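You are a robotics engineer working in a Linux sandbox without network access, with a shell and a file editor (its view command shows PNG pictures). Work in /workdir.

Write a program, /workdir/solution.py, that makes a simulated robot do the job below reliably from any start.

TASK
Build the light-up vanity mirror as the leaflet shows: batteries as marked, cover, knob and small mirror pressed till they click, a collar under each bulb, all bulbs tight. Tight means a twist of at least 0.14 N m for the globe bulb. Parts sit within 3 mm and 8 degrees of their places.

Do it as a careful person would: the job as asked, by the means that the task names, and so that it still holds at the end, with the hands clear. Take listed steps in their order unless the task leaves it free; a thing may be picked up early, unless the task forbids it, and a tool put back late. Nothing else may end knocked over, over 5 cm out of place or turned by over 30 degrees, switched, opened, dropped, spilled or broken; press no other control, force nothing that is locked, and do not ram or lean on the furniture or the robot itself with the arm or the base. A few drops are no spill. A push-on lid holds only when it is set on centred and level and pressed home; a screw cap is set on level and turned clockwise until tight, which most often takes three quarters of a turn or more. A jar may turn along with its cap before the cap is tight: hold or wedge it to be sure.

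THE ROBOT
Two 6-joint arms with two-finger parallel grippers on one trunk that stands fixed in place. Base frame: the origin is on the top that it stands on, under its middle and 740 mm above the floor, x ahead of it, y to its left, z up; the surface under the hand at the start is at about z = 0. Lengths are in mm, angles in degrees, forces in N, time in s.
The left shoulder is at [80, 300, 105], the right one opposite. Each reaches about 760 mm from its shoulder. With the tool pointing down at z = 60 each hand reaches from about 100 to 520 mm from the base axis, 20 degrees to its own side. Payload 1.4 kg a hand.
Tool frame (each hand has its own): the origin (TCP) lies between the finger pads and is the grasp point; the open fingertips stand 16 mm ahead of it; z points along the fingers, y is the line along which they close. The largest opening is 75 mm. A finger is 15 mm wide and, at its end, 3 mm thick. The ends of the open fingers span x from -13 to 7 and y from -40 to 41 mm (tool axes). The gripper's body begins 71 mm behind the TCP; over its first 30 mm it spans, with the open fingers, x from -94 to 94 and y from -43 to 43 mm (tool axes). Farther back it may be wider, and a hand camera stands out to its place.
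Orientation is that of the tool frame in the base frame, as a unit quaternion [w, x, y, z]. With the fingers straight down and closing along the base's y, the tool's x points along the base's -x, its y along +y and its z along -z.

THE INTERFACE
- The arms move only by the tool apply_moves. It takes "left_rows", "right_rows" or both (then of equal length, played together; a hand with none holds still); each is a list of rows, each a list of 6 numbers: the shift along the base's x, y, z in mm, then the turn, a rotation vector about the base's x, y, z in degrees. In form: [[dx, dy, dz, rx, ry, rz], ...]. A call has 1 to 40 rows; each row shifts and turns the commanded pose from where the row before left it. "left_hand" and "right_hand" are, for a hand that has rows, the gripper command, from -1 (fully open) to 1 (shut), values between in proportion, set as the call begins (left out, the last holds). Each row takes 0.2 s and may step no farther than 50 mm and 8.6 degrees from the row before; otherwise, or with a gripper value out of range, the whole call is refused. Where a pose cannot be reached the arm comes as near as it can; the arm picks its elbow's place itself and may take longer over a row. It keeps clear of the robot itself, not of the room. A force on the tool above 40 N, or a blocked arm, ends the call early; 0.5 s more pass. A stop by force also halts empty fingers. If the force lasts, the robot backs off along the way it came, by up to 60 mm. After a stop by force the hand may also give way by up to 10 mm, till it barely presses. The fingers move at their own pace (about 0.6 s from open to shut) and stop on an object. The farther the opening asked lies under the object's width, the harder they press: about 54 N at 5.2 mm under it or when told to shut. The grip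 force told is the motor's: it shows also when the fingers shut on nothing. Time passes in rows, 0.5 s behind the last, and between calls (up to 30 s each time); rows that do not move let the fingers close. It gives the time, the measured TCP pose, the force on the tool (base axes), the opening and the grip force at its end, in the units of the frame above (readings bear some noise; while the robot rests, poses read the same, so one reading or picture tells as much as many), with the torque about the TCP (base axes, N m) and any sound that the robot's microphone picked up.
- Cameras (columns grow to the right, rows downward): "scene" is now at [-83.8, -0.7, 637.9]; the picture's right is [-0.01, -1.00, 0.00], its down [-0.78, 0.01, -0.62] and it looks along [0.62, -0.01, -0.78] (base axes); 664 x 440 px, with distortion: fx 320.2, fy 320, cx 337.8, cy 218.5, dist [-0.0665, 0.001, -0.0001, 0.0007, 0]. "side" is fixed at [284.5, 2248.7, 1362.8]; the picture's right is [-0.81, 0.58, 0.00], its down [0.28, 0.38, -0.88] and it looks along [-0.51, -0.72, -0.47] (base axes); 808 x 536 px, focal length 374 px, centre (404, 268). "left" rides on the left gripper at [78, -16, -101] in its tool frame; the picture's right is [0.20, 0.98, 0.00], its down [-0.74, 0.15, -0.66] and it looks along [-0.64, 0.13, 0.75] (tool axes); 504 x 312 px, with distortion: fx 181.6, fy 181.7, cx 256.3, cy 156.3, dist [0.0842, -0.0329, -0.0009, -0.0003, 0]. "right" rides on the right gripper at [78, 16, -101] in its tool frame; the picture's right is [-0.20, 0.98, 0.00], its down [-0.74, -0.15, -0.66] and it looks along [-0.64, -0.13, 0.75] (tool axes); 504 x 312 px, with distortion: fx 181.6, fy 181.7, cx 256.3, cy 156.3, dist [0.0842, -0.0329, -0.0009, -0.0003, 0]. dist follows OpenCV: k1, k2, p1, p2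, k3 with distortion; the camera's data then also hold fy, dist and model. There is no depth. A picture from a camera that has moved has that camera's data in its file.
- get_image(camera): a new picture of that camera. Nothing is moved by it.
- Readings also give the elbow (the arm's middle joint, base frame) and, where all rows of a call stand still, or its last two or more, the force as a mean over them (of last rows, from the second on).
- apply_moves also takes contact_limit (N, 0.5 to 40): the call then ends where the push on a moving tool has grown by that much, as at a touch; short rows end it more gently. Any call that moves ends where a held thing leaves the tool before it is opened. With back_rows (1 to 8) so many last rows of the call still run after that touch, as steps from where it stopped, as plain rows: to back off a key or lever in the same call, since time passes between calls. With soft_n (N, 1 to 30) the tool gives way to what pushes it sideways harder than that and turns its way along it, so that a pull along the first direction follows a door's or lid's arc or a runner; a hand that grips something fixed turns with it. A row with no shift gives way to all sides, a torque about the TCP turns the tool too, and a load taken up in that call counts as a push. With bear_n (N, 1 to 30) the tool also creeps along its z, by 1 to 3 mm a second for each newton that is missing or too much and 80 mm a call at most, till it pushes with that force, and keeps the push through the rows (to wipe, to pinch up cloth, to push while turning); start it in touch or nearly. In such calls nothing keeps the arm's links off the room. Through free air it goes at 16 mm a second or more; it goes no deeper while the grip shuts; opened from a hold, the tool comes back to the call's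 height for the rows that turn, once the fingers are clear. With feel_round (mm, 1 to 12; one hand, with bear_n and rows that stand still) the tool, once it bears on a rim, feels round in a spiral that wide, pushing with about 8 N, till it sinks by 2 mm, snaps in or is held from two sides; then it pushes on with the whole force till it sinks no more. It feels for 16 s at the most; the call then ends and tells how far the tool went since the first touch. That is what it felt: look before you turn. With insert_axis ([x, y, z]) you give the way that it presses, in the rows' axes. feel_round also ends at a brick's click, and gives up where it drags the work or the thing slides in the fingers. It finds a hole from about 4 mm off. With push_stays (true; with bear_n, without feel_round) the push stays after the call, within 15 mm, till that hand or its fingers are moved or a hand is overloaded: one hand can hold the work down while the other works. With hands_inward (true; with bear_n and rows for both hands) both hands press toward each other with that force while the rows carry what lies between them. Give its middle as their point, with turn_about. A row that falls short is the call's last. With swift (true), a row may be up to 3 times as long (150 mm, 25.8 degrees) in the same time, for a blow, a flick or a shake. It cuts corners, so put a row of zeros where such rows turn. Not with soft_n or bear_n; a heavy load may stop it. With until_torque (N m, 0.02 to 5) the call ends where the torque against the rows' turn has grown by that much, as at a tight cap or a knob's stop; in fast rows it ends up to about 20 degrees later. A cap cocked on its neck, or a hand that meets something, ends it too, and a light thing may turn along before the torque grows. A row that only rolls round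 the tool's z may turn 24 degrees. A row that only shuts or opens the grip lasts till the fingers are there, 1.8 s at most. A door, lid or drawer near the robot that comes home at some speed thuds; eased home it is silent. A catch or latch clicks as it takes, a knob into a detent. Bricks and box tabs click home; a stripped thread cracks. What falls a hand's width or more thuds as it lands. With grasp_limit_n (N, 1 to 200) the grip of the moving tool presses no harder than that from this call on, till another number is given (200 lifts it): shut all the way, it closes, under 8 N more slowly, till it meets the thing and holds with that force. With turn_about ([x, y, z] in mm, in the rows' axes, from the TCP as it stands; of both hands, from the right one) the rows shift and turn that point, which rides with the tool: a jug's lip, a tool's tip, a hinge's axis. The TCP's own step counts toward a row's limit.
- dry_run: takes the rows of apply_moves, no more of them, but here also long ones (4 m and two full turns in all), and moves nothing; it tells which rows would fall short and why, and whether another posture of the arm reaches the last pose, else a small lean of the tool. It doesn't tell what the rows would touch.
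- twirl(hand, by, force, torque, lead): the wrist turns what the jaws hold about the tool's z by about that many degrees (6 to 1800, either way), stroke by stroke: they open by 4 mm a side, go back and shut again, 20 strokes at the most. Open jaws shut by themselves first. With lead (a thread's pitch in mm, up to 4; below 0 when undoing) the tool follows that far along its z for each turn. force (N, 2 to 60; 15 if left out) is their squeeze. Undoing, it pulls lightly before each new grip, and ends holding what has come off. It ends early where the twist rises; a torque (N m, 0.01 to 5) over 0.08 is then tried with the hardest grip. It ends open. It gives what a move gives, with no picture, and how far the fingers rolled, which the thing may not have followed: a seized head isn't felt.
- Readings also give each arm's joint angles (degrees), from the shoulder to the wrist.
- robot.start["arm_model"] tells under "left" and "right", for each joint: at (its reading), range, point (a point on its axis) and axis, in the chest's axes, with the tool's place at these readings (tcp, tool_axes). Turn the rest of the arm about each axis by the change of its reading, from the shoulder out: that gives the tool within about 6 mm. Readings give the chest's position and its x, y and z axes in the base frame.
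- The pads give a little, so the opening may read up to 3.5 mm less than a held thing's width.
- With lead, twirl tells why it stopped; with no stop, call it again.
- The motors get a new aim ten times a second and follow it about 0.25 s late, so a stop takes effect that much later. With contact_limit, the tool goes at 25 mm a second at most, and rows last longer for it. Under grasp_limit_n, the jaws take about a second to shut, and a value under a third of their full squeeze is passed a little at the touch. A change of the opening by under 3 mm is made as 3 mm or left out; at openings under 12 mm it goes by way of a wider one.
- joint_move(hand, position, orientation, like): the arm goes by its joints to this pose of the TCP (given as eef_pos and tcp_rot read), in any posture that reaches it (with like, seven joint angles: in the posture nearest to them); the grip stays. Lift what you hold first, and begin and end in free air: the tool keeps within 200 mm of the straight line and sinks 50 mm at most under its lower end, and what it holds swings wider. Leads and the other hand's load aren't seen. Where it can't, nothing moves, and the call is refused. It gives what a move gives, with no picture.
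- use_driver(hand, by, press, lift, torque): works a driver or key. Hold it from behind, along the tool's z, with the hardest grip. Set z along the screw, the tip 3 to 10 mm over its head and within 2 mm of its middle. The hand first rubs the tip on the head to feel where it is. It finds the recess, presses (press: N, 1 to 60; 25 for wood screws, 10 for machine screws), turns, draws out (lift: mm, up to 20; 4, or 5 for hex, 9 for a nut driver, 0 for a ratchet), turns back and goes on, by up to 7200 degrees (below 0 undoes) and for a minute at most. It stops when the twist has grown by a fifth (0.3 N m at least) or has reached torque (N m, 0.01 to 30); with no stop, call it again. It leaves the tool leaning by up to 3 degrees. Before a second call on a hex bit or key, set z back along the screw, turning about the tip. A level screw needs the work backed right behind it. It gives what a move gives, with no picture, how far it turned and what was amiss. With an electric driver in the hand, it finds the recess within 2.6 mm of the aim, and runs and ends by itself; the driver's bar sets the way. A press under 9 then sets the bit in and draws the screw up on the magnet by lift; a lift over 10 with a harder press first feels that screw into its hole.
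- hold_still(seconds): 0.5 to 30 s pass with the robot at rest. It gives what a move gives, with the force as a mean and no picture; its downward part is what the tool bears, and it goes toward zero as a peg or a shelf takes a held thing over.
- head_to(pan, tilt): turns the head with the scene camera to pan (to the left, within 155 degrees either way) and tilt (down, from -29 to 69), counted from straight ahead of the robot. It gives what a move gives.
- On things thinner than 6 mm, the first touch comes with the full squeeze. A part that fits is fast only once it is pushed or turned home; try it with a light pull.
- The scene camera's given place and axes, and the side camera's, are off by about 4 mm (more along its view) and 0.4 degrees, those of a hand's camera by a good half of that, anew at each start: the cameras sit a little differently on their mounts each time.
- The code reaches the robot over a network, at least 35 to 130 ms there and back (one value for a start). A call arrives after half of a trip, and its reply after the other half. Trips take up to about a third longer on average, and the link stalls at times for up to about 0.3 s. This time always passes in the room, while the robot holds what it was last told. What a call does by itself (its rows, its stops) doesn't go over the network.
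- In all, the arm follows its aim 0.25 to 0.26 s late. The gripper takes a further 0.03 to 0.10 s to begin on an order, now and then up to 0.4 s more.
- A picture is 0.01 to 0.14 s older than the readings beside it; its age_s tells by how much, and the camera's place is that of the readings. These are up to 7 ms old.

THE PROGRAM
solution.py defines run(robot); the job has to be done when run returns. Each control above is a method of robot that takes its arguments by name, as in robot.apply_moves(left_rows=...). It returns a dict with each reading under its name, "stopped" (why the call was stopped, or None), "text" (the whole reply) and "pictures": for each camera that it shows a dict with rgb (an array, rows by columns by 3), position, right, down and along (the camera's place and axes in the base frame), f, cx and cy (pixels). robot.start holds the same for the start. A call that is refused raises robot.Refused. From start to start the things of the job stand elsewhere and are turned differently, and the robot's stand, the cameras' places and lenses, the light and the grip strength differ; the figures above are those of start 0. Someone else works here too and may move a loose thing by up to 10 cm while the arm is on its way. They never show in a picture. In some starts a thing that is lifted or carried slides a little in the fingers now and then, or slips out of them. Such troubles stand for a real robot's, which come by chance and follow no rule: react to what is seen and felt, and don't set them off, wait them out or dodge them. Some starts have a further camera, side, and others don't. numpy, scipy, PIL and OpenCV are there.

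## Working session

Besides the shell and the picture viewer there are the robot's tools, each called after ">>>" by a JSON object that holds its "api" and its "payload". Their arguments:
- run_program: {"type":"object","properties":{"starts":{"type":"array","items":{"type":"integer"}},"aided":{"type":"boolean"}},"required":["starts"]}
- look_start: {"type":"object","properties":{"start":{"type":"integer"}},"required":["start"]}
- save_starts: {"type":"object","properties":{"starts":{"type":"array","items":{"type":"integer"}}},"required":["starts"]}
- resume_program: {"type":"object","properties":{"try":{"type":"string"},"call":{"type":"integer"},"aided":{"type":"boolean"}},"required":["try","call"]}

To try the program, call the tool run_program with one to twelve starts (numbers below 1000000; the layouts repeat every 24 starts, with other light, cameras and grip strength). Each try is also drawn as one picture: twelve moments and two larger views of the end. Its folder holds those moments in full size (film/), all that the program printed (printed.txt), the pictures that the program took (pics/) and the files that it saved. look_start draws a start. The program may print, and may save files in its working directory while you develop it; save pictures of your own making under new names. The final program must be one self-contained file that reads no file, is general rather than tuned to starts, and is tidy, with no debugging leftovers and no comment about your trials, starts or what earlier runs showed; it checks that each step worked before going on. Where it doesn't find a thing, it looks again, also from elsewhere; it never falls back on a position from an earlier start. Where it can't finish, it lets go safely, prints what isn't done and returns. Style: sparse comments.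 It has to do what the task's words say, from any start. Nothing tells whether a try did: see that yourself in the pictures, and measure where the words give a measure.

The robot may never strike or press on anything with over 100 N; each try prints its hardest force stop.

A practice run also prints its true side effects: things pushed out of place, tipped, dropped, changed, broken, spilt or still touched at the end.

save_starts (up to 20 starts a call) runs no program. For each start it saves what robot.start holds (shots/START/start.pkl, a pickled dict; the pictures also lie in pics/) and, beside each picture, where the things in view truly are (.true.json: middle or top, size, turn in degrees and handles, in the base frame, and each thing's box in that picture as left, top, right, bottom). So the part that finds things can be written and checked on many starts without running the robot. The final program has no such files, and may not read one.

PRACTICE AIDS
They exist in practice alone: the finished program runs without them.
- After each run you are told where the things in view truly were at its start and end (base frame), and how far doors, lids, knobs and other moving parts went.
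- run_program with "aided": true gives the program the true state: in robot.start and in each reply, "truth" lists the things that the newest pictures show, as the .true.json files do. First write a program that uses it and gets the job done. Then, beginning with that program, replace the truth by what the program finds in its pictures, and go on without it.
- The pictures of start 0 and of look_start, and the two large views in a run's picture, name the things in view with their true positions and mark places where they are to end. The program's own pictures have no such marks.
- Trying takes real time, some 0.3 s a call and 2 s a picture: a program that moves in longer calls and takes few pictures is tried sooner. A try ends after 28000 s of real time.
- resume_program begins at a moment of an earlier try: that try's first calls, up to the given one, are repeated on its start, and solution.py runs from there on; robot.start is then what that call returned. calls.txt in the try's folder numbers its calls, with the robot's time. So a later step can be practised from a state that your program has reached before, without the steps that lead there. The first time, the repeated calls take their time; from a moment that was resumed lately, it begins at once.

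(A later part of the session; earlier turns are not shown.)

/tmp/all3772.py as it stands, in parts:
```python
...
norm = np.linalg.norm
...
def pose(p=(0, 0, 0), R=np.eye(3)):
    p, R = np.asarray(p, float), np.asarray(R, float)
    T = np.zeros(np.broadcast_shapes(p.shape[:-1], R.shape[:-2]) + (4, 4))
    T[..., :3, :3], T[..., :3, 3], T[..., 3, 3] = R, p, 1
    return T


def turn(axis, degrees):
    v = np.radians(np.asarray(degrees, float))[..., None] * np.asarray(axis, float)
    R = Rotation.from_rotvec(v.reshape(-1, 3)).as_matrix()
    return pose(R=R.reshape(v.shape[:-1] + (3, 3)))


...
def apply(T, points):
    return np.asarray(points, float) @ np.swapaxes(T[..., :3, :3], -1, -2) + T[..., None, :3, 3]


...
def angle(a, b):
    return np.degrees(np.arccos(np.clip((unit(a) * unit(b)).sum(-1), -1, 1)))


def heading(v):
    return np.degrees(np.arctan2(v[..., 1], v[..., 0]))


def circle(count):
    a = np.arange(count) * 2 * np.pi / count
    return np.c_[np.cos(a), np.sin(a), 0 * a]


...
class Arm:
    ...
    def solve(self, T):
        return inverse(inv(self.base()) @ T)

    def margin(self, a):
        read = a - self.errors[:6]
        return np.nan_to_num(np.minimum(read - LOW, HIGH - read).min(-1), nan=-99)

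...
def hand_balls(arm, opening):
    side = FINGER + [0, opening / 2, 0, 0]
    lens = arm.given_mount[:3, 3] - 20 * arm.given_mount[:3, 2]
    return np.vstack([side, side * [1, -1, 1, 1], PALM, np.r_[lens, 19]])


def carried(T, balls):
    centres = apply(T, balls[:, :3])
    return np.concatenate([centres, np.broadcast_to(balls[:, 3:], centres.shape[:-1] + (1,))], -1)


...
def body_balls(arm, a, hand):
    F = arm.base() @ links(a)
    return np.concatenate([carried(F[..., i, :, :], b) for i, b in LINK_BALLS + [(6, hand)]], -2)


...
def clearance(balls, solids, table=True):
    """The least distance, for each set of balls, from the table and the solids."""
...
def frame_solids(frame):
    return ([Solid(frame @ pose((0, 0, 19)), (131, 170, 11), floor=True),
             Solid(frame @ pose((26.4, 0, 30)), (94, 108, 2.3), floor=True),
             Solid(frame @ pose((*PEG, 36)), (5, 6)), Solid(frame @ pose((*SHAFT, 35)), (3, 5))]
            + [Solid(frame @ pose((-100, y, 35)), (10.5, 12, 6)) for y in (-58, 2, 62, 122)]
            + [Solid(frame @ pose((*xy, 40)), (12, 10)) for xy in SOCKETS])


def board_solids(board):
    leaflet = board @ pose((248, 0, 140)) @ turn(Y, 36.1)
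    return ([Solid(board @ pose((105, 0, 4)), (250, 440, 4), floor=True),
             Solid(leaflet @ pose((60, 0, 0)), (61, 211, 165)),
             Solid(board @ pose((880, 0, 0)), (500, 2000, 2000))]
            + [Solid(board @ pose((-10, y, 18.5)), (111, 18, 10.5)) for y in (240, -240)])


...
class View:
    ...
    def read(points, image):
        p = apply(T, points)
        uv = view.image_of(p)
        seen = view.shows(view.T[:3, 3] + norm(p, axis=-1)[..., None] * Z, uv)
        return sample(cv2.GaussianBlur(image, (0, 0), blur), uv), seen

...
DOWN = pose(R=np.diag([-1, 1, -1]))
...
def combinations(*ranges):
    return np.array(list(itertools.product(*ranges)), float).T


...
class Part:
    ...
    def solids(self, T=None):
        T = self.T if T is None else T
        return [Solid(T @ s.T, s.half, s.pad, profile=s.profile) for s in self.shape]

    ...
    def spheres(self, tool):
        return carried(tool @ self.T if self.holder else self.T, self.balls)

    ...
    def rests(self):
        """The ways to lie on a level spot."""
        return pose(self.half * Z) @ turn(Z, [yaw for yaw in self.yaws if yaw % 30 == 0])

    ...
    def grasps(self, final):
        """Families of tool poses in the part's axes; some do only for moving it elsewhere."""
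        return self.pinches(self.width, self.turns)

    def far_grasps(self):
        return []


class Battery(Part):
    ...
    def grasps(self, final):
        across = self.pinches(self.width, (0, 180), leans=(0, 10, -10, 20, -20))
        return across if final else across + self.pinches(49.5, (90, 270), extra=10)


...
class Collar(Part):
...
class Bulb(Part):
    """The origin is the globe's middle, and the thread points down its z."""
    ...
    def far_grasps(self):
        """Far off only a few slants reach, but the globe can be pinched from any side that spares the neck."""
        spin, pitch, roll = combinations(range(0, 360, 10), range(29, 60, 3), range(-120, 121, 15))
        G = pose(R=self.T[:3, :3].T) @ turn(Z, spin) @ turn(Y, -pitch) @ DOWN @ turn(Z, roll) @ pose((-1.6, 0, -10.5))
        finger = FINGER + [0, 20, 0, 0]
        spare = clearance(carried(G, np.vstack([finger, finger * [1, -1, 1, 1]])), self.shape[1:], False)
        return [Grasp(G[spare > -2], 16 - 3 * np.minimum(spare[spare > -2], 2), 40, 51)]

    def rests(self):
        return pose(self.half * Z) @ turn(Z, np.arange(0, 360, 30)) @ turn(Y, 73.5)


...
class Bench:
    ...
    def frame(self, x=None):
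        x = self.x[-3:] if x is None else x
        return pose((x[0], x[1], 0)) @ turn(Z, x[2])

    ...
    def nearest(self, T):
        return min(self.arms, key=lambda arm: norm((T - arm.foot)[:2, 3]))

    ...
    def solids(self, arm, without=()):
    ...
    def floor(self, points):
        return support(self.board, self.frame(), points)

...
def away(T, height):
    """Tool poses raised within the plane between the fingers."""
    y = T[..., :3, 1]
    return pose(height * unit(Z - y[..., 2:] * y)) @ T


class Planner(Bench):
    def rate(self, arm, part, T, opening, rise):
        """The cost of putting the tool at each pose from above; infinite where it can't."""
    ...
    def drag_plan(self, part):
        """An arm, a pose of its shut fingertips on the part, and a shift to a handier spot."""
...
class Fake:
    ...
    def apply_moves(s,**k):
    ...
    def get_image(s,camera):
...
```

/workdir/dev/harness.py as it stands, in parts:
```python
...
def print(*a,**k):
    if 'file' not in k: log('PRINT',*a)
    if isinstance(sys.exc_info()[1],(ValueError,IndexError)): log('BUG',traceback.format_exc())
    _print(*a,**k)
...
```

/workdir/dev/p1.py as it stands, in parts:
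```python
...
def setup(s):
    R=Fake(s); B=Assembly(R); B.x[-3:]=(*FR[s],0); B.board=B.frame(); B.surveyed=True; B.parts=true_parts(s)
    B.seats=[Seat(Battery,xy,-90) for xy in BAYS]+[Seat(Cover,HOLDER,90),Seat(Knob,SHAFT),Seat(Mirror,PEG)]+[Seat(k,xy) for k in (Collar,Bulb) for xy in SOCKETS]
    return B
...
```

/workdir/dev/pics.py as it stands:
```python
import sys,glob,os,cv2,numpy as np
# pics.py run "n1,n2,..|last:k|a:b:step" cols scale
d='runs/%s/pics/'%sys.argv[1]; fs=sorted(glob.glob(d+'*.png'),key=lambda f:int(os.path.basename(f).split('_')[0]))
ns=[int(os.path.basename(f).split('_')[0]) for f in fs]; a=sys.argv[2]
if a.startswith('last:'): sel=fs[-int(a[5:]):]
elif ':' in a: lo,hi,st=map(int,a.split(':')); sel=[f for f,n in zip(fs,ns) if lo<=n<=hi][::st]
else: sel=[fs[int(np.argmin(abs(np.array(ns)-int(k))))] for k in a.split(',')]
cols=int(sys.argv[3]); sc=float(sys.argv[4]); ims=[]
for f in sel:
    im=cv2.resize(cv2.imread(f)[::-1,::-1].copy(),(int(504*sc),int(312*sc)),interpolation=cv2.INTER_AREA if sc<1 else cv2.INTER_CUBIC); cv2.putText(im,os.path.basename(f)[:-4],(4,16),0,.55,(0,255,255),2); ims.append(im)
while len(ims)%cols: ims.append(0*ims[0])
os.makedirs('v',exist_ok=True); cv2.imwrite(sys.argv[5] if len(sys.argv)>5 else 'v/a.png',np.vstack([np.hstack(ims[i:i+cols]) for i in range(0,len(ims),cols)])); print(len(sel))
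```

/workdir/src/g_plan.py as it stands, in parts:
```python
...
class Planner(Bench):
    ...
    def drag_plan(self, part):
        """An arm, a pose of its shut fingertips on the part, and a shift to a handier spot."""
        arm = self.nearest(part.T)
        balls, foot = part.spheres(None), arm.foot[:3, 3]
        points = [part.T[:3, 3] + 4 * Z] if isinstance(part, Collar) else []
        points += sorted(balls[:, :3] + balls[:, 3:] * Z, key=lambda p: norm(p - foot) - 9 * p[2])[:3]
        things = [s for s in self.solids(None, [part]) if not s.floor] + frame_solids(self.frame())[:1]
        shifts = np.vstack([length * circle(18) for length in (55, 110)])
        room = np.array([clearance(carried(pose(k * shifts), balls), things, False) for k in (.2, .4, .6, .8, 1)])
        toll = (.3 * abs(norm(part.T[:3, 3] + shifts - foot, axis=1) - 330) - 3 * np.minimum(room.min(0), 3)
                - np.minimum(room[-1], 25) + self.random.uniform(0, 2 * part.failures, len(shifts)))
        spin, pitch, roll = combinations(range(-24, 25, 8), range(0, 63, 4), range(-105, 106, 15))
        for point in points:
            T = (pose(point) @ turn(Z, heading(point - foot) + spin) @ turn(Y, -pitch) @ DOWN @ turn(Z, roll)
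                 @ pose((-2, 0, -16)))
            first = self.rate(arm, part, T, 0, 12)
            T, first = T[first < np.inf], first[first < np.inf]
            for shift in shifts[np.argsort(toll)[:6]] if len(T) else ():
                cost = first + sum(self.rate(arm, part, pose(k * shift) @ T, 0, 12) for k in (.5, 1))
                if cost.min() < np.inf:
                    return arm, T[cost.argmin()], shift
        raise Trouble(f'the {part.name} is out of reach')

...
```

>>> {"api": "resume_program", "payload": {"try": "048_start82", "call": 1020, "aided": true}}

```text
start 82: the program ran to its end; ended at 2071 s after 3 calls; force stops 0; side effects: none; picture: runs/052_start82/film.png
truly, at the start (base frame, mm): bulb collar middle [335.0, 388.0, 17.0], turned -90.0 degrees; bulb collar middle [398.0, 405.0, 17.0], turned -80.0 degrees; bulb collar middle [335.0, -248.0, 17.0], turned -90.0 degrees; bulb collar middle [468.0, -182.0, 17.0], turned -82.0 degrees; globe bulb middle [161.0, 357.0, 17.0], turned -129.0 degrees; globe bulb middle [499.0, 342.0, 25.0], turned -15.0 degrees; globe bulb middle [519.0, 413.0, 25.0], turned -70.0 degrees; globe bulb middle [335.0, -170.0, 44.0], turned -90.0 degrees; globe bulb middle [446.0, -357.0, 25.0], turned -98.0 degrees; battery middle [327.0, -422.0, 7.0], turned -5.0 degrees; battery cover middle [325.0, 473.0, 18.0], turned 5.0 degrees; magnifying mirror middle [494.0, -259.0, 15.0], turned 104.0 degrees; mirror frame middle [345.0, 70.0, 29.0], turned -90.0 degrees; craft board middle [450.0, 70.0, 15.0], turned -90.0 degrees; pink pyjama shorts middle [376.0, -534.0, 34.0], its own corners (two of the hem, then the upper outer ends) [[386.0, -488.0, 1.0], [257.0, -497.0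, 1.0], [258.0, -601.0, 5.0], [406.0, -627.0, 2.0]], the middle of its top edge [300.0, -554.0, 1.0], 18% lying open; leaflet middle [594.0, 70.0, 141.0], turned -90.0 degrees
truly, at the end (base frame, mm): battery cover middle [245.0, 102.0, 40.0], turned -90.0 degrees; pink pyjama shorts middle [376.0, -534.0, 34.0], its own corners (two of the hem, then the upper outer ends) [[386.0, -488.0, 1.0], [257.0, -497.0, 1.0], [258.0, -601.0, 5.0], [406.0, -627.0, 2.0]], the middle of its top edge [300.0, -554.0, 1.0], 18% lying open; mirror frame middle [345.0, 70.0, 29.0], turned -90.0 degrees
('battery cover', (245.0, 102.0, 40.0)) 0
('bulb collar', (300.0, 208.0, 39.0)) 0
('bulb collar', (370.0, 208.0, 39.0)) 0
('globe bulb', (300.0, -68.0, 65.0)) 0
('globe bulb', (300.0, 208.0, 65.0)) 0
('globe bulb', (371.0, 208.0, 65.0)) 0
('mirror frame', (345.0, 70.0, 29.0)) 0
('pink pyjama shorts', (376.0, -534.0, 34.0)) None
[270.3, 404.0, 271.1]
```

```bash
cd /workdir && cp dev/solution_048.py solution.py
```

```text
(no output)
```

```bash
cd /workdir && cat > dev/peek2.py <<'E'
def run(robot):
    seen = {}
    for rows in ([[5, -30, 3, 0, 0, -6]] * 10, [[5, -5, 0, 0, 0, -6]] * 6, [[0, 0, 0, 0, 0, 8]] * 12):
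        robot.apply_moves(left_rows=rows)
        for t in robot.get_image(camera='left').get('truth') or []:
            seen[t['name'], tuple(t.get('centre', ()))] = t.get('tilt'), t.get('yaw')
    for k in sorted(seen):
        print(k, seen[k])
E
cp dev/peek2.py solution.py
```

```text
(no output)
```

>>> {"api": "resume_program", "payload": {"try": "048_start82", "call": 1020, "aided": true}}

```text
start 82: the program ran to its end; ended at 2078 s after 6 calls; force stops 0; side effects: none; picture: runs/053_start82/film.png
truly, at the start (base frame, mm): bulb collar middle [335.0, 388.0, 17.0], turned -90.0 degrees; bulb collar middle [398.0, 405.0, 17.0], turned -80.0 degrees; bulb collar middle [335.0, -248.0, 17.0], turned -90.0 degrees; bulb collar middle [468.0, -182.0, 17.0], turned -82.0 degrees; globe bulb middle [161.0, 357.0, 17.0], turned -129.0 degrees; globe bulb middle [499.0, 342.0, 25.0], turned -15.0 degrees; globe bulb middle [519.0, 413.0, 25.0], turned -70.0 degrees; globe bulb middle [335.0, -170.0, 44.0], turned -90.0 degrees; globe bulb middle [446.0, -357.0, 25.0], turned -98.0 degrees; battery middle [327.0, -422.0, 7.0], turned -5.0 degrees; battery cover middle [325.0, 473.0, 18.0], turned 5.0 degrees; magnifying mirror middle [494.0, -259.0, 15.0], turned 104.0 degrees; mirror frame middle [345.0, 70.0, 29.0], turned -90.0 degrees; craft board middle [450.0, 70.0, 15.0], turned -90.0 degrees; pink pyjama shorts middle [376.0, -534.0, 34.0], its own corners (two of the hem, then the upper outer ends) [[386.0, -488.0, 1.0], [257.0, -497.0, 1.0], [258.0, -601.0, 5.0], [406.0, -627.0, 2.0]], the middle of its top edge [300.0, -554.0, 1.0], 18% lying open; leaflet middle [594.0, 70.0, 141.0], turned -90.0 degrees
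truly, at the end (base frame, mm): bulb collar middle [442.0, 208.0, 39.0], turned 135.0 degrees; globe bulb middle [371.0, 208.0, 65.0], turned 120.0 degrees; globe bulb middle [442.0, 208.0, 65.0], turned -105.0 degrees; battery cover middle [245.0, 102.0, 40.0], turned -90.0 degrees; mirror frame middle [345.0, 70.0, 29.0], turned -90.0 degrees; pink pyjama shorts middle [376.0, -534.0, 34.0], its own corners (two of the hem, then the upper outer ends) [[386.0, -488.0, 1.0], [257.0, -497.0, 1.0], [258.0, -601.0, 5.0], [406.0, -627.0, 2.0]], the middle of its top edge [300.0, -554.0, 1.0], 18% lying open; craft board middle [450.0, 70.0, 15.0], turned -90.0 degrees; leaflet middle [594.0, 70.0, 141.0], turned -90.0 degrees
('battery cover', (245.0, 102.0, 40.0)) (0, -90.0)
('bulb collar', (300.0, -67.0, 39.0)) (0, 30.0)
('bulb collar', (300.0, 208.0, 39.0)) (0, -159.0)
('bulb collar', (370.0, 208.0, 39.0)) (0, 159.0)
('bulb collar', (371.0, -68.0, 39.0)) (0, 11.0)
('bulb collar', (441.0, -68.0, 39.0)) (0, -3.0)
('bulb collar', (442.0, 208.0, 39.0)) (0, 135.0)
('dimmer knob', (245.0, -45.0, 39.0)) (0, -39.0)
('globe bulb', (300.0, -68.0, 65.0)) (0, -143.0)
('globe bulb', (300.0, 208.0, 65.0)) (0, 175.0)
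('globe bulb', (371.0, -68.0, 65.0)) (0, -111.0)
('globe bulb', (371.0, 208.0, 65.0)) (0, 120.0)
('globe bulb', (442.0, -68.0, 65.0)) (0, -44.0)
('globe bulb', (442.0, 208.0, 65.0)) (0, -105.0)
('magnifying mirror', (323.0, 8.0, 40.0)) (0, 150.0)
('mirror frame', (345.0, 70.0, 29.0)) (0, -90.0)
```

```bash
cd /workdir && cp dev/solution_048.py solution.py
```

```text
(no output)
```

```bash
cd /workdir && sed -n 76,136p src/a_geom.py; cat src/f_bench.py | sed -n 1,331p
```

```text
# -------------------------------------------------------------- kinematics

CHAIN = [((0, 0, 0), Z), ((20, 0, 105), Y), ((0, 0, 264), Y), ((245, 0, 60), Y),
         ((74, 0, 0), Z), ((0, 0, 0), X)]
AXES = np.array([axis for _, axis in CHAIN])
FLANGE = pose((166.3, 0, -44), [[0, 0, 1], [0, 1, 0], [-1, 0, 0]])
LOW = np.array([-145, -88, -70, -88, -88, -118.])
HIGH = np.array([145, 118, 85, 88, 88, 118.])
MASSES = [(1, 1.47, (0, 0, 132)), (2, .98, (122, 0, 30)), (3, .47, (37, 0, 0)),
          (4, .4, (40, 0, 0)), (5, .75, (71, 0, -4))]


def links(a):
    """Frames of the six joints and of the tool, in the arm's own base."""
    a = np.asarray(a, float)
    T, frames = np.eye(4), []
    for i, (offset, axis) in enumerate(CHAIN):
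        T = T @ pose(offset) @ turn(axis, a[..., i])
        frames.append(T)
    return np.stack(frames + [T @ FLANGE], -3)


def forward(a):
    return links(a)[..., 6, :, :]


def inverse(T):
    """Joint angles for tool poses; NaN where the arm is too short."""
    T = T @ inv(FLANGE)
    w = T[..., :3, 3]
    a1 = heading(w)
    M = (turn(Z, -a1) @ T)[..., :3, :3]
    pitch = np.arctan2(-M[..., 2, 0], M[..., 0, 0]) % (2 * np.pi)
    pitch = np.where(pitch > 1.25 * np.pi, pitch - 2 * np.pi, pitch)
    a5 = np.arcsin(np.clip(M[..., 1, 0], -1, 1))
    a6 = np.arctan2(-M[..., 1, 2], M[..., 1, 1])
    r = np.hypot(w[..., 0], w[..., 1]) - 20 - 74 * np.cos(pitch)
    h = w[..., 2] - 105 + 74 * np.sin(pitch)
    upper, fore = 264, np.hypot(245, 60)
    c = (r * r + h * h - upper ** 2 - fore ** 2) / (2 * upper * fore)
    bend = np.arccos(np.where(abs(c) <= 1, c, np.nan))
    a2 = np.arctan2(r, h) - np.arctan2(fore * np.sin(bend), upper + fore * np.cos(bend))
    a3 = bend - np.arctan2(245, 60)
    return np.stack([a1, *np.degrees([a2, a3, pitch - a2 - a3, a5, a6])], -1)


def jacobian(a):
    """Tool shift (mm) and turn (degrees) for a degree of each joint."""
    F = links(a)
    axes = np.einsum('kij,kj->ki', F[:6, :3, :3], AXES)
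    return np.vstack([np.radians(np.cross(axes, F[6, :3, 3] - F[:6, :3, 3])).T, axes.T])


def weight_torque(a):
    F = links(a)
    axes = np.einsum('kij,kj->ki', F[:6, :3, :3], AXES)
    torque = np.zeros(6)
    for link, mass, centre in MASSES:
        lever = apply(F[link], [centre]) - F[:link + 1, :3, 3]
        torque[:link + 1] += mass * 9.81e-3 * (np.cross(lever, -Z) * axes[:link + 1]).sum(1)
    return torque


# ------------------------------------- the bench: what is where, and getting about

class Bench:
    """Tracks the frame and the arms' errors in one Kalman filter, and plans free moves."""

    def __init__(self, robot):
        self.robot, self.random = robot, np.random.default_rng(0)
        n = len(ERROR_MEAN)
        self.x = np.r_[ERROR_MEAN, ERROR_MEAN, 0, 0, 0]
        self.P = np.diag(np.r_[ERROR_SD, ERROR_SD, 0, 0, 0] ** 2)
        self.slots = {'left': np.arange(n), 'right': np.arange(n, 2 * n)}
        self.arms = [Arm(robot, 'left', self.x[:n]), Arm(robot, 'right', self.x[n:2 * n])]
        self.board, self.surveyed, self.parts, self.seats = None, False, [], []
        self.suspects, self.missed, self.snags, self.searches = [], [], [], 0
        self.mishaps = (Trouble, robot.Refused, ValueError, IndexError)
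        for arm in self.arms:
            self.gauge(arm, robot.start['pictures'][arm.name]['rgb'])

    def frame(self, x=None):
        x = self.x[-3:] if x is None else x
        return pose((x[0], x[1], 0)) @ turn(Z, x[2])

    def doubt(self, shift, spin):
        self.P[-3:, -3:] += np.diag([shift, shift, spin]) ** 2

    def other(self, arm):
        return self.arms[arm is self.arms[0]]

    def nearest(self, T):
        return min(self.arms, key=lambda arm: norm((T - arm.foot)[:2, 3]))

    def arm_solids(self, arm, a):
        balls = body_balls(arm, a, np.array([[-10, 0, -80, 115.]]))
        return [Solid(pose(ball[:3]), (0, 0, 0), ball[3]) for ball in balls]

    def solids(self, arm, without=()):
        solids = [Solid(pose((-10, 0, 300)), (60, 300))]
        for a in self.arms:
            solids += [Solid(a.base() @ pose((5, 0, 70)), (52, 70)), Solid(a.base(), (24, 79, 47), 25)]
        if arm:
            solids += self.arm_solids(self.other(arm), self.other(arm).angles())
        if self.board is None:
            return solids + [Solid(pose(), (900, 1500, 125)), Solid(pose((1000, 0, 0)), (490, 1500, 280))]
        solids += board_solids(self.board) + frame_solids(self.frame())
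        if arm:
            leaflet = board_solids(self.board)[1]
            solids += [Solid(leaflet.T, leaflet.half, 18), *clutter(self.board)]
            solids += [Solid(pose(), (900, 1500, 90))] * (not self.surveyed)
        return solids + [s for part in self.parts if part not in without and not part.holder
                         for s in part.solids()]

    def hand(self, arm, opening=None):
        balls = hand_balls(arm, arm.opening if opening is None else opening)
        return np.vstack([balls, carried(arm.held.T, arm.held.balls)]) if arm.held else balls

    def room(self, arm, a, hand=None, solids=None):
        hand = self.hand(arm) if hand is None else hand
        outer = clearance(body_balls(arm, a, hand), self.solids(arm) if solids is None else solids)
        return np.minimum(outer, inner_room(a, hand) + 10)

    def route(self, arm, goal):
        """The shortest path in joint angles that keeps clear, else the least tight one, else None."""
        start, hand, solids = arm.angles(), self.hand(arm), self.solids(arm)
        ends = self.room(arm, np.array([start, goal]), hand, solids)
        inside = lambda a: np.clip(a, LOW + 4, HIGH - 4)
        up = lambda a, k: inside(a + k * np.array([0, -1, -.2, .2, 0, 0]))
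        folded = lambda a: np.r_[a[0], HOME[1:4], a[4:]]
        near = lambda a, spread: inside(a + self.random.normal(0, spread, 6))
        vias = [[]] + [via for k in (4, 9, 16, 26) for via in
                       ([up(start, k)], [up(goal, k)], [up(start, k), up(goal, k)],
                        [up((start + goal) / 2, k)], [up(start, k), folded(goal)],
                        [folded(start), up(goal, k)])]
        vias += [[up(start, k), folded(start), folded(goal), up(goal, k)] for k in (9, 22)]
        vias += [[up(start, 5), near((start + goal) / 2, 25), up(goal, 5)] for _ in range(40)]
        vias += [[near(up(start, 16), 7), near(arm.home, 15), near(up(goal, 16), 7)] for _ in range(20)]
        corners = [np.array([start, *via, goal]) for via in vias]
        best = (-14, None)
        for c in sorted(corners, key=lambda c: norm(np.diff(c, axis=0) * [1, 1, 1, .6, .5, .4], axis=1).sum()):
            path = np.vstack([np.linspace(a, b, int(abs(b - a).max() / 2.5) + 2)[1:] for a, b in zip(c, c[1:])])
            way = np.cumsum(norm(np.diff(forward(np.vstack([start, path]))[:, :3, 3], axis=0), axis=1))
            need = np.minimum(26, np.minimum(ends[0] + .25 * way, ends[1] + .25 * (way[-1] - way)))
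            spare = (self.room(arm, path, hand, solids) - need).min()
            if spare > -3:
                return path
            if spare > best[0]:
                best = (spare, path)
        return best[1]

    def travel(self, arm, goal, rest=1):
        path = self.route(arm, goal)
        if path is None:
            raise Trouble('no free way')
        arm.learn(arm.glide(path, rest=rest))

    def park(self, arm):
        if abs(arm.angles() - arm.home).max() > 4:
            self.travel(arm, arm.home, 0)

    def lookouts(self, arm, target, distance, tilt, count=2500):
        """Joint angles from which the camera sees the target above the fingertips."""
        draw = lambda a, b: self.random.uniform(a, b, count)
        T = (pose(target) @ turn(Z, draw(0, 360)) @ turn(Y, 180 - tilt * np.sqrt(draw(0, 1)))
             @ turn(Z, draw(0, 360)) @ pose(np.outer(draw(*distance), -Z))
             @ turn(X, draw(-28, -14)) @ turn(Y, draw(-22, 22)))
        a = arm.solve(T @ inv(arm.mount()))
        keep = (arm.margin(a) > 4) & (stretch(a) < .1)
        return a[keep], T[keep]

    def visit(self, arm, a, cost):
        """Go to the cheapest of these joint angles that there is a way to; tells whether there was one."""
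        a = a[np.argsort(cost + .1 * norm((a - arm.angles()) * [1, 1, 1, .6, .5, .4], axis=1))][:600]
        for goal in a[self.room(arm, a) > 28][:18:3]:
            if (path := self.route(arm, goal)) is not None:
                arm.learn(arm.glide(path, rest=1))
                return True
        return False

    def face(self, arm, target, distance, tilt=60):
        self.park(self.other(arm))
        a, T = self.lookouts(arm, target, distance, tilt)
        return self.visit(arm, a, angle(T[:, :3, 3] - target, Z))

    def blank(self, arm, rgb=None):
        view = View(arm, np.zeros((*arm.size, 3)) if rgb is None else rgb, arm.camera(arm.state(), arm.errors))
        view.block(carried(arm.tool(), group) for group in hand_groups(arm, arm.opening))
        return view

    def snap(self, arm):
        view = self.blank(arm, self.robot.get_image(camera=arm.name)['pictures'][arm.name]['rgb'])
        for a in self.arms:
            balls = body_balls(a, a.angles(), np.array([[-20, 0, -75, 95.]]))
            view.block([balls[:3], balls[3:8]] + ([] if a is arm else [balls[8:]]))
        return view

    def look(self, arm):
        view = self.snap(arm)
        self.register(view)
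        return view

    def register(self, view, slack=1):
        """Correct the filter by the frame's edges, if the view shows enough of them."""
        arm, frame = view.arm, self.frame()
        slots = np.r_[self.slots[arm.name], np.arange(len(self.x) - 3, len(self.x))]
        self.P[slots[:6], slots[:6]] += .012 ** 2
        self.doubt(.05, .02)
        seen_as = lambda x: frame @ inv(self.frame(x[-3:])) @ arm.camera(view.state, x[:-3])
        view.T = guess = seen_as(self.x[slots])
        view.local, view.sure = None, False
        H = np.zeros((6, len(self.x)))
        H[:, slots] = np.array([gap(seen_as(self.x[slots] + .01 * e), guess) for e in np.eye(len(slots))]).T / .01
        slack = max(slack, min(14, 30 * view.vagueness()))
        S = H @ self.P @ H.T + (slack * np.diag([.3] * 3 + [.07] * 3)) ** 2
        probes = apply(frame, PROBES)
        shown = view.shows(probes)
        if shown.sum() < 25:
            return False
        steps = self.random.multivariate_normal(np.zeros(6), S, 12)
        blur = np.mean([norm(view.project(probes[shown], moved(guess, s)) - view.project(probes[shown]), axis=1)
                        for s in steps])
        trial = copy.copy(view)
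        trial.depth = view.depth.copy()
        trial.block([arm.held.spheres(arm.tool())] if arm.held else [])
        starts = [guess] + ([moved(guess, self.search(trial, S))] if blur > 4 else [])
        fits = [self.match(trial, start, S, (5, 3, 2, 2) if blur > 1.5 else (3, 2, 2)) for start in starts]
        T, told, good, total = max(fits, key=lambda fit: (fit[2] ** 2 / (fit[3] + 5)).sum())
        step = gap(T, guess)
        view.quality = good.sum(), total.sum(), step @ np.linalg.solve(S, step)
        shift = norm(apply(T @ inv(guess), probes[shown]) - probes[shown], axis=1).mean()
        fair = good.sum() > max(20, .4 * total.sum()) and (good > .25 * (total - 3)).all()
        sure = good.sum() > .5 * total.sum() and (good > np.maximum(12, .45 * total)).all()
        if not (sure or fair and shift < 5) or view.quality[2] > 45:
            return False
        view.T, view.sure = T, sure
        gain = self.P @ H.T @ np.linalg.inv(S)
        self.x += gain @ step
        self.P -= gain @ (S - np.linalg.inv(np.linalg.inv(S) + told / 2)) @ gain.T
        self.P = (self.P + self.P.T) / 2
        view.local = inv(frame) @ view.T
        view.T = self.frame() @ view.local
        self.follow()
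        return True

    def fitted(self):
        return [part for part in self.parts if part.place is not None]

    def follow(self):
        for part in self.fitted():
            part.T = self.frame() @ part.sitting()

    def match(self, view, start, S, reaches):
        """Fit the frame's edges from one start, leaving out what the parts hide."""
        trial = copy.copy(view)
        trial.T, trial.depth = start, view.depth.copy()
        for part in self.parts:
            if not part.holder:
                ringed = isinstance(part, Collar) and part.place is not None
                trial.block([part.spheres(None)], np.max if ringed else np.min)
        result = fit_frame(trial, self.frame(), view.T, S, reaches)
        return trial.T, *result

    def search(self, view, S):
        """A rough camera correction, by ever narrower random draws."""
        mean, spread = np.zeros(6), S * 1.5
        for blur, count in ((3, 2500), (2, 1000), (1.5, 600), (1, 600)):
            steps = self.random.multivariate_normal(mean, spread, count)
            score = probe_scores(view, inv(moved(view.T, steps)) @ self.frame(), self.fitted(), blur)
            top = steps[np.argsort(-score)[:14]]
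            mean, spread = top[0], np.cov(top.T) * .6 + spread * .03
        return mean

    def find_frame(self, view):
        """Look for the frame anywhere on the table."""
        spots = np.array(list(itertools.product(range(150, 560, 12), range(-800, 800, 12), range(-30, 31, 10))))
        spots = spots[view.shows(spots * [1, 1, 0])]
        frames = pose(spots * [1, 1, 0]) @ turn(Z, spots[:, 2])
        score = np.concatenate([probe_scores(view, inv(view.T) @ T, self.fitted(), 2.5)
                                for T in np.array_split(frames, len(frames) // 2000 + 1)]) if len(spots) else []
        x, P = self.x.copy(), self.P.copy()
        for _ in range(3):
            if not len(spots) or score.max() < .3:
                break
            best = spots[score.argmax()]
            self.x[-3:], self.P[-3:], self.P[:, -3:] = best, 0, 0
            self.doubt(25, 5)
            self.follow()
            if self.register(view) and view.quality[0] > max(70, .55 * view.quality[1]):
                return True
            self.x[:], self.P, view.local, view.sure = x, P.copy(), None, False
            self.follow()
            score[norm(spots[:, :2] - best[:2], axis=1) < 40] = 0
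        return False

    def balance(self, view):
        points = apply(self.frame(), PROBES[PROBE_TONES > 0])
        colours = sample(view.rgb, view.project(points[view.shows(points)]))
        view.arm.white = np.percentile(colours, 65, axis=0).astype(np.float32)
        view.maps = {}

    def gauge(self, arm, rgb):
        """Place the camera on the hand by the outline of the open fingers."""
        slots, view = self.slots[arm.name][23:29], View(arm, rgb, arm.mount())
        points, tangents, outward = finger_edges(arm.opening)
        information, shift = np.diag(ERROR_SD[23:29] ** -2), np.zeros(6)
        for reach in (6, 4, 3, 2):
            found, n, strength, _ = view.edges(points, tangents, outward, 'light', 1, reach)
            residuals = lambda x: ((view.project(points, moved(view.T, x)) - found) * n).sum(1)[strength > .025]
            x, told, r = solve_pose(residuals, 6, information, -shift, reach / 5, 3)
            shift, view.T = shift + x, moved(view.T, x)
        if (abs(r) < .4).sum() > 35:
            self.x[slots] = shift
            self.P[np.ix_(slots, slots)] = np.linalg.inv(information + told / 2)

    def unfold(self):
        for arm in self.arms:
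            arm.glide(np.linspace(arm.angles(), arm.angles() - [0, 12, 0, 0, 0, 0], 4)[1:])
            arm.glide(np.linspace(arm.angles(), arm.home, 20)[1:], **{f'{arm.name}_hand': .9})

    def calibrate(self):
        """Find the frame, and learn each arm's errors by looking at it from all round."""
        for y, x in ((150, 280), (450, 280), (-200, 280), (-500, 280), (0, 200), (300, 380), (650, 250),
                     (-300, 380), (100, 400), (-700, 250)):
            arm = self.arms[y < 0]
            if self.face(arm, np.array([x, y, 0.]), (380, 460), 45) and self.find_frame(view := self.snap(arm)):
                break
            self.park(arm)
        else:
            raise Trouble('the mirror frame is not to be seen')
        self.board, views = self.frame(), [view]
        for arm in (arm, self.other(arm)):
            self.park(self.other(arm))
            taken = np.zeros((0, 6))
            for k in range(9):
                middle = apply(self.frame(), [(-30, 0, 30)])[0]
                a, T = self.lookouts(arm, middle, (340, 520) if k < 2 else (220, 420), 58, 6000)
                novelty = norm((a[:, None] - taken) * [1, 1, 1, 1, 1, .6], axis=2).min(1, initial=90)
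                if not self.visit(arm, a, .025 * angle(T[:, :3, 3] - middle, Z) ** 2 - novelty):
                    continue
                view = self.snap(arm)
                if self.register(view):
                    self.balance(view)
                    views.append(view)
                    self.board = self.frame()
                taken = np.vstack([taken, arm.angles()])
                if sum(v.arm is arm for v in views) >= 6:
                    break
        return views

    def cells(self, on_frame=False, beyond=0):
        cells = apply(self.board, spots(range(-320 - beyond, 281, 25), range(-525 - beyond, 526 + beyond, 25), 20))
        free = clearance(np.c_[cells + 40 * Z, 0 * cells[:, 0]][:, None], self.solids(None, self.parts)) > 0
        free &= np.min([norm(cells - arm.foot[:3, 3], axis=1) for arm in self.arms], 0) < 780
        free &= on_frame | (frame_solids(self.frame())[0].distance(cells) > 0)
        return cells[free & (cells[:, 0] > -.4 * beyond)]

    def survey(self, cells):
        """Pictures that show each of the cells from two or more places."""
        need, views = np.full(len(cells), 1.5), []

        def worth(T):
            sight = T[..., None, :3, 3] - cells
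            far = norm(sight, axis=-1)
            hidden = np.any([board_solids(self.board)[1].distance(cells + k * sight) < 10 for k in (.15, .35, .6)], 0)
            return np.minimum(1, (330 / far) ** 2 * (sight[..., 2] / far) ** 1.5) * ~hidden

        for arm in sorted(self.arms, key=lambda a: abs(a.angles() - a.home).max() < 4):
            own = cells[:, 1] * arm.foot[1, 3] > 0
            if not own.any():
                continue
            self.park(self.other(arm))
            targets = self.random.choice(cells[own], 70)
            a, T = map(np.concatenate, zip(*(self.lookouts(arm, t, (230, 380), 60, 150) for t in targets)))
            keep = self.random.permutation(len(a))[:500]
            keep = keep[self.room(arm, a[keep]) > 40]
            a, T = a[keep], T[keep]
            blank = self.blank(arm)
            p = apply(inv(T), cells)
            gives = worth(T) * blank.shows(apply(blank.T, p.reshape(-1, 3)).reshape(p.shape))
            gives *= gives > .15
            for _ in range(8 + len(cells) // 400):
                gain = np.minimum(gives, need)[:, own].sum(1)
                if not len(gain) or gain.max() < 9:
                    break
                best = (gain - .05 * norm(a - arm.angles(), axis=1)).argmax()
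                if self.visit(arm, a[best, None], 0):
                    views.append(self.look(arm))
                    need = np.maximum(0, need - gives[best] * views[-1].shows(cells))
                gives[norm(T[:, :3, 3] - T[best, :3, 3], axis=1) < 70] = 0
        self.surveyed = True
        return views
```

```bash
cd /workdir && cat > dev/p9.py <<'E'
__name__='x'
exec(open('dev/p1.py').read())
B=setup(18)
bulb=lambda c,yaw: Bulb(pose(c)@turn(Z,yaw)@turn(Y,73.5)@pose(13*Z))
c=Collar(pose((552,815,17))); c.failures=3
B.parts=[c,bulb((410,863,25),174),bulb((409,789,25),150),bulb((58,911,17),100)]+[Collar(pose((x,658,39))) for x in (250,321,392)]
arm=B.arms[0]; foot=arm.foot[:3,3]
try: print(B.drag_plan(c))
except Trouble as e: print(e)
spin,pitch,roll=combinations(range(-48,49,8),range(40,80,4),range(-105,106,15))
point=c.T[:3,3]+4*Z
T=pose(point)@turn(Z,heading(point-foot)+spin)@turn(Y,-pitch)@DOWN@turn(Z,roll)@pose((-2,0,-16))
r=B.rate(arm,c,T,0,12); print('finite',np.isfinite(r).sum())
for i in np.argsort(r)[:5]: print(spin[i],pitch[i],roll[i],r[i],arm.solve(T[i]))
a=arm.solve(T); m=np.minimum(arm.margin(a),arm.margin(arm.solve(away(T,12)))); ok=m>2.5
sol=B.solids(None,[c]); hand=hand_balls(arm,0); bb=body_balls(arm,a[ok],hand)
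things=[s for s in sol if not s.floor]
room=clearance(bb,things,False); fl=clearance(bb,[s for s in sol if s.floor])
for p in sorted(set(pitch)):
    k=pitch[ok]==p
    if k.any():
        j=np.argmax(np.where(k,np.minimum(room,fl+10),-99)); print(p,k.sum(),'room %.1f floor %.1f'%(room[j],fl[j]),spin[ok][j],roll[ok][j],a[ok][j])
shifts=np.vstack([l*circle(18) for l in (55,110)]); balls=c.spheres(None)
th=things+frame_solids(B.frame())[:1]
rm=np.array([clearance(carried(pose(k*shifts),balls),th,False) for k in (.2,.4,.6,.8,1)])
toll=.3*abs(norm(c.T[:3,3]+shifts-foot,axis=1)-330)-3*np.minimum(rm.min(0),3)-np.minimum(rm[-1],25)
Tk=T[np.isfinite(r)]
for i in np.argsort(toll)[:14]:
    print(shifts[i].round(),toll[i].round(),rm[:,i].round(), np.isfinite(sum(B.rate(arm,c,pose(k*shifts[i])@Tk,0,12) for k in (.5,1))).sum() if len(Tk) else '')
E
python dev/p9.py
```

```text
(<x.Arm object at 0x7ffabb58d450>, array([[  0.25,  -0.55,   0.8 , 528.18],
       [ -0.94,   0.05,   0.33, 803.94],
       [ -0.22,  -0.84,  -0.5 ,  34.45],
       [  0.  ,   0.  ,   0.  ,   1.  ]]), array([-27.5 , -47.63,   0.  ]))
finite 0
-48.0 40.0 -105.0 inf [ 56.77    nan    nan    nan -32.68 -53.42]
-48.0 40.0 -90.0 inf [ 56.18    nan    nan    nan -32.45 -39.07]
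-48.0 40.0 -75.0 inf [ 55.45    nan    nan    nan -32.16 -24.85]
-48.0 40.0 -60.0 inf [ 54.64    nan    nan    nan -31.82 -10.73]
-48.0 40.0 -45.0 inf [ 53.78    nan    nan    nan -31.47   3.36]
44.0 2 room -32.5 floor 10.9 8.0 -105.0 [  48.7    71.93  -59.55   34.2     4.27 -108.68]
48.0 16 room -24.2 floor 10.7 -8.0 -105.0 [ 52.51  75.12 -63.14  31.41 -10.13 -94.97]
52.0 37 room -9.6 floor 10.5 -16.0 -105.0 [ 54.47  78.51 -67.2   29.82 -18.44 -89.11]
56.0 64 room -7.6 floor 10.3 -16.0 -105.0 [ 54.75  72.   -50.74  15.84 -19.72 -90.25]
60.0 99 room -6.2 floor 4.3 -16.0 -105.0 [ 55.02  69.54 -42.23   5.71 -20.91 -91.53]
64.0 117 room -4.5 floor 10.3 -24.0 -75.0 [ 56.38  80.16 -65.44  16.45 -29.93 -57.91]
68.0 131 room -7.0 floor 10.1 -24.0 -75.0 [ 56.71  75.6  -52.5    3.7  -31.33 -60.  ]
72.0 141 room -10.0 floor 4.2 -24.0 -75.0 [ 57.01  74.15 -45.63  -6.22 -32.56 -62.28]
76.0 155 room -1.7 floor -2.6 -32.0 -75.0 [ 58.68  85.04 -64.56  -0.37 -42.53 -60.92]
[-42. -35.   0.] 64.0 [45. 45. 41. 34. 27.] 
[-52. -19.   0.] 66.0 [45. 45. 45. 45. 42.] 
[-55.   0.   0.] 70.0 [45. 45. 45. 45. 45.] 
[-52.  19.   0.] 75.0 [45. 45. 45. 45. 41.] 
[-28. -48.   0.] 75.0 [45. 44. 34. 25. 15.] 
[-110.    0.    0.] 79.0 [45. 45. 37. 20.  5.] 
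[-42.  35.   0.] 80.0 [45. 45. 45. 45. 45.] 
[ 42. -35.   0.] 82.0 [45. 45. 41. 34. 27.] 
[-10. -54.   0.] 84.0 [45. 41. 30. 19.  8.] 
[-27.  48.   0.] 86.0 [45. 45. 45. 45. 45.] 
[ 27. -48.   0.] 87.0 [45. 44. 34. 25. 15.] 
[ 52. -19.   0.] 88.0 [45. 45. 45. 45. 44.] 
[ 10. -54.   0.] 88.0 [45. 41. 30. 19.  8.] 
[-10.  54.   0.] 91.0 [45. 45. 45. 45. 45.] 
```

```bash
cd /workdir && cat > dev/p10.py <<'E'
__name__='x'
exec(open('dev/p1.py').read())
kind=eval(sys.argv[1]); 
for s,side in eval(sys.argv[2]):
    B=setup(s); print(kind.name,'layout',s,side)
    for x in range(300,140,-25):
        line=''
        for y in range(235,500,30):
            p=apply(B.board,[(x,side*y,0)]); p[0,2]=B.floor(p)[0]
            c=kind(pose(p[0])); R=c.rests(); c.T=c.T@R[(x//25+y//30)%len(R)]; c.failures=3; B.parts=[c]
            arm=B.nearest(c.T); r=norm((c.T-arm.foot)[:2,3])
            if r>750: line+='     '; continue
            if clearance(c.spheres(None),[q for q in B.solids(None,[c]) if not q.floor],False)<0: line+='   # '; continue
            g=min(B.rate(arm,c,c.T@f.T,f.spread,30).min() for f in c.grasps(False)+c.far_grasps())<np.inf
            try: d=g or B.drag_plan(c); k='g' if g else 'd'
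            except Trouble: k='X'
            line+='%d%s '%(r,k)
        print(x,line,flush=True)
E
(timeout 500 python dev/p10.py Collar "[(18,1),(6,1),(0,-1)]" > /tmp/a.txt & timeout 500 python dev/p10.py Bulb "[(18,1),(6,1),(0,-1)]" > /tmp/b.txt; wait); cat /tmp/a.txt /tmp/b.txt
```

```text
collar layout 18 1
300 702X 722X 742X                               
275 683X 703d 724d 746X                          
250 665d 686d 707d 729d                          
225 647d 668d 690d 713d 736d                     
200 629d 651d 674d 697d 721d 745d                
175 612d 635d 658d 682d 706d 730d                
150 596g 619g 643d 667d 692d 717d 742d           
collar layout 6 1
300 594d 600g 607g 616g 626g 638g 650g 664d 679d 
275 569g 576g 583g 593g 603g 615g 628g 642d 657d 
250 545g 551g 559g 569g 580g 592g 606g 620d 636g 
225 520g 527g 536g 546g 557g 570g 584g 599d 615g 
200 496g 503g 512g 522g 534g 548g 562g 578d 595g 
175 471g 479g 488g 499g 512g 526g 541g 557g 575g 
150 447g 455g 465g 476g 489g 504g 520g 537g 555g 
collar layout 0 -1
300 600d 594g 589g 586g 585g 585g 586g 589d 594g 
275 576d 569g 565g 561g 560g 560g 561g 565d 569g 
250 551g 545g 540g 536g 535g 535g 536g 540d 545g 
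225 527g 520g 515g 512g 510g 510g 512g 515d 520g 
200 503g 496g 490g 487g 485g 485g 487g 490g 496g 
175 479g 471g 466g 462g 460g 460g 462g 466g 471g 
150 455g 447g 441g 437g 435g 435g 437g 441g 447g 
bulb layout 18 1
300 702X 722X 742X                               
275 683X 703d 724X 746X                          
250    # 686d 707d 729d                          
225    # 668d 690g 713d 736d                     
200    # 651g 674d 697d 721d 745d                
175    # 635g 658g 682g 706d 730d                
150 596g 619g 643g 667g 692d 717d 742d           
bulb layout 6 1
300 594g 600g 607g 616g 626g 638g 650g 664g 679g 
275 569g 576g 583g 593g 603g 615g 628g 642g 657g 
250    # 551g 559g 569g 580g 592g 606g 620g 636g 
225    # 527g 536g 546g 557g 570g 584g 599g 615g 
200    # 503g 512g 522g 534g 548g 562g 578g 595g 
175    # 479g 488g 499g 512g 526g 541g 557g 575g 
150 447g 455g 465g 476g 489g 504g 520g 537g 555g 
bulb layout 0 -1
300 600g 594g 589g 586g 585g 585g 586g 589g 594g 
275 576g 569g 565g 561g 560g 560g 561g 565g 569g 
250 551g 545g 540g 536g 535g 535g 536g 540g 545g 
225 527g 520g 515g 512g 510g 510g 512g 515g 520g 
200 503g 496g 490g 487g 485g 485g 487g 490g 496g 
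175 479g 471g 466g 462g 460g 460g 462g 466g 471g 
150 455g 447g 441g 437g 435g 435g 437g 441g 447g 
```

```bash
cd /workdir && cat > dev/p11.py <<'E'
__name__='x'
exec(open('dev/p1.py').read())
B=setup(18)
bulb=lambda c,yaw: Bulb(pose(c)@turn(Z,yaw)@turn(Y,73.5)@pose(13*Z))
c=Collar(pose((552,815,17)))
B.parts=[c,bulb((410,863,25),174),bulb((409,789,25),150),bulb((58,911,17),100)]+[Collar(pose((x,658,39))) for x in (250,321,392)]
for d in ((0,0,0),(5,-5,0),(10,-10,0),(0,-20,0),(20,0,0),(20,-20,0)):
  for f in (3,9):
    c.T=pose(np.add((552,815,17),d)); c.failures=f; t=time.time()
    try:
        arm,T,shift=B.drag_plan(c); a=arm.solve(T); bb=body_balls(arm,a,hand_balls(arm,0))
        print(d,f,(apply(T,[(2,0,16)])[0]-c.T[:3,3]).round(),shift.round(),angle(T[:3,2],-Z).round(),a.round(),'leaflet %.1f bulbs %.1f'%(clearance(bb,board_solids(B.board)[1:2],False),clearance(bb,[s for p in B.parts[1:] for s in p.solids()],False)),'%.1fs'%(time.time()-t))
    except Trouble as e: print(d,f,e,'%.1fs'%(time.time()-t))
E
python dev/p11.py; rm -rf /tmp/srcx; cp -r src /tmp/srcx; python - <<'E'
p='/tmp/srcx/g_plan.py'; s=open(p).read()
s=s.replace("norm(p - foot) - 9 * p[2])[:3]","norm(p - foot) - 9 * p[2])[:1 + part.failures]")
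s=s.replace("combinations(range(-24, 25, 8), range(0, 63, 4), range(-105, 106, 15))","combinations(range(-32, 33, 4), range(2, 63, 4), range(-105, 106, 15))")
open(p,'w').write(s)
E
echo; SRC=/tmp/srcx python dev/p11.py
```

```text
(0, 0, 0) 3 [-11.  -8.   9.] [-28. -48.   0.] 60.0 [ 56.  76. -62.  21. -29. -56.] leaflet 8.5 bulbs 13.5 0.3s
(0, 0, 0) 9 [-11.  -8.   9.] [-28. -48.   0.] 60.0 [ 56.  76. -62.  21. -29. -56.] leaflet 8.5 bulbs 13.5 0.2s
(5, -5, 0) 3 [-11.  -8.   9.] [-28. -48.   0.] 60.0 [ 56.  76. -62.  21. -29. -56.] leaflet 5.5 bulbs 17.0 0.2s
(5, -5, 0) 9 [-11.  -8.   9.] [-28. -48.   0.] 60.0 [ 56.  76. -62.  21. -29. -56.] leaflet 5.5 bulbs 17.0 0.2s
(10, -10, 0) 3 the collar is out of reach 0.6s
(10, -10, 0) 9 the collar is out of reach 0.6s
(0, -20, 0) 3 [-11.  -8.   9.] [-52. -19.   0.] 56.0 [ 55.  72. -58.  25. -27. -54.] leaflet 11.9 bulbs 21.7 0.3s
(0, -20, 0) 9 [-11.  -8.   9.] [-55.   0.   0.] 56.0 [ 55.  72. -58.  25. -27. -54.] leaflet 11.9 bulbs 21.7 0.3s
(20, 0, 0) 3 the collar is out of reach 0.3s
(20, 0, 0) 9 the collar is out of reach 0.3s
(20, -20, 0) 3 the collar is out of reach 0.8s
(20, -20, 0) 9 the collar is out of reach 0.6s

(0, 0, 0) 3 [-11.  -8.   9.] [-28. -48.   0.] 62.0 [ 56.  74. -58.  17. -29. -42.] leaflet 5.1 bulbs 14.5 0.5s
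(0, 0, 0) 9 [-11.  -8.   9.] [-28. -48.   0.] 62.0 [ 56.  74. -58.  17. -29. -42.] leaflet 5.1 bulbs 14.5 0.5s
(5, -5, 0) 3 [-13.   0.   9.] [-28. -48.   0.] 62.0 [ 57.  76. -59.  17. -29. -57.] leaflet 5.6 bulbs 12.6 1.3s
(5, -5, 0) 9 [-13.   0.   9.] [-28. -48.   0.] 62.0 [ 57.  76. -59.  17. -29. -57.] leaflet 5.6 bulbs 12.6 1.2s
(10, -10, 0) 3 the collar is out of reach 1.4s
(10, -10, 0) 9 the collar is out of reach 2.6s
(0, -20, 0) 3 [-11.  -8.   9.] [-52. -19.   0.] 54.0 [ 54.  70. -54.  24. -23. -57.] leaflet 5.1 bulbs 24.7 0.8s
(0, -20, 0) 9 [-11.  -8.   9.] [-55.   0.   0.] 54.0 [ 54.  70. -54.  24. -23. -57.] leaflet 5.1 bulbs 24.7 0.7s
(20, 0, 0) 3 the collar is out of reach 0.8s
(20, 0, 0) 9 the collar is out of reach 1.2s
(20, -20, 0) 3 the collar is out of reach 1.4s
(20, -20, 0) 9 the collar is out of reach 2.2s
```

```bash
cd /workdir && python dev/pics.py 050_start138 "566,585,657,710" 2 1.4 v/a.png
```

```text
4
```

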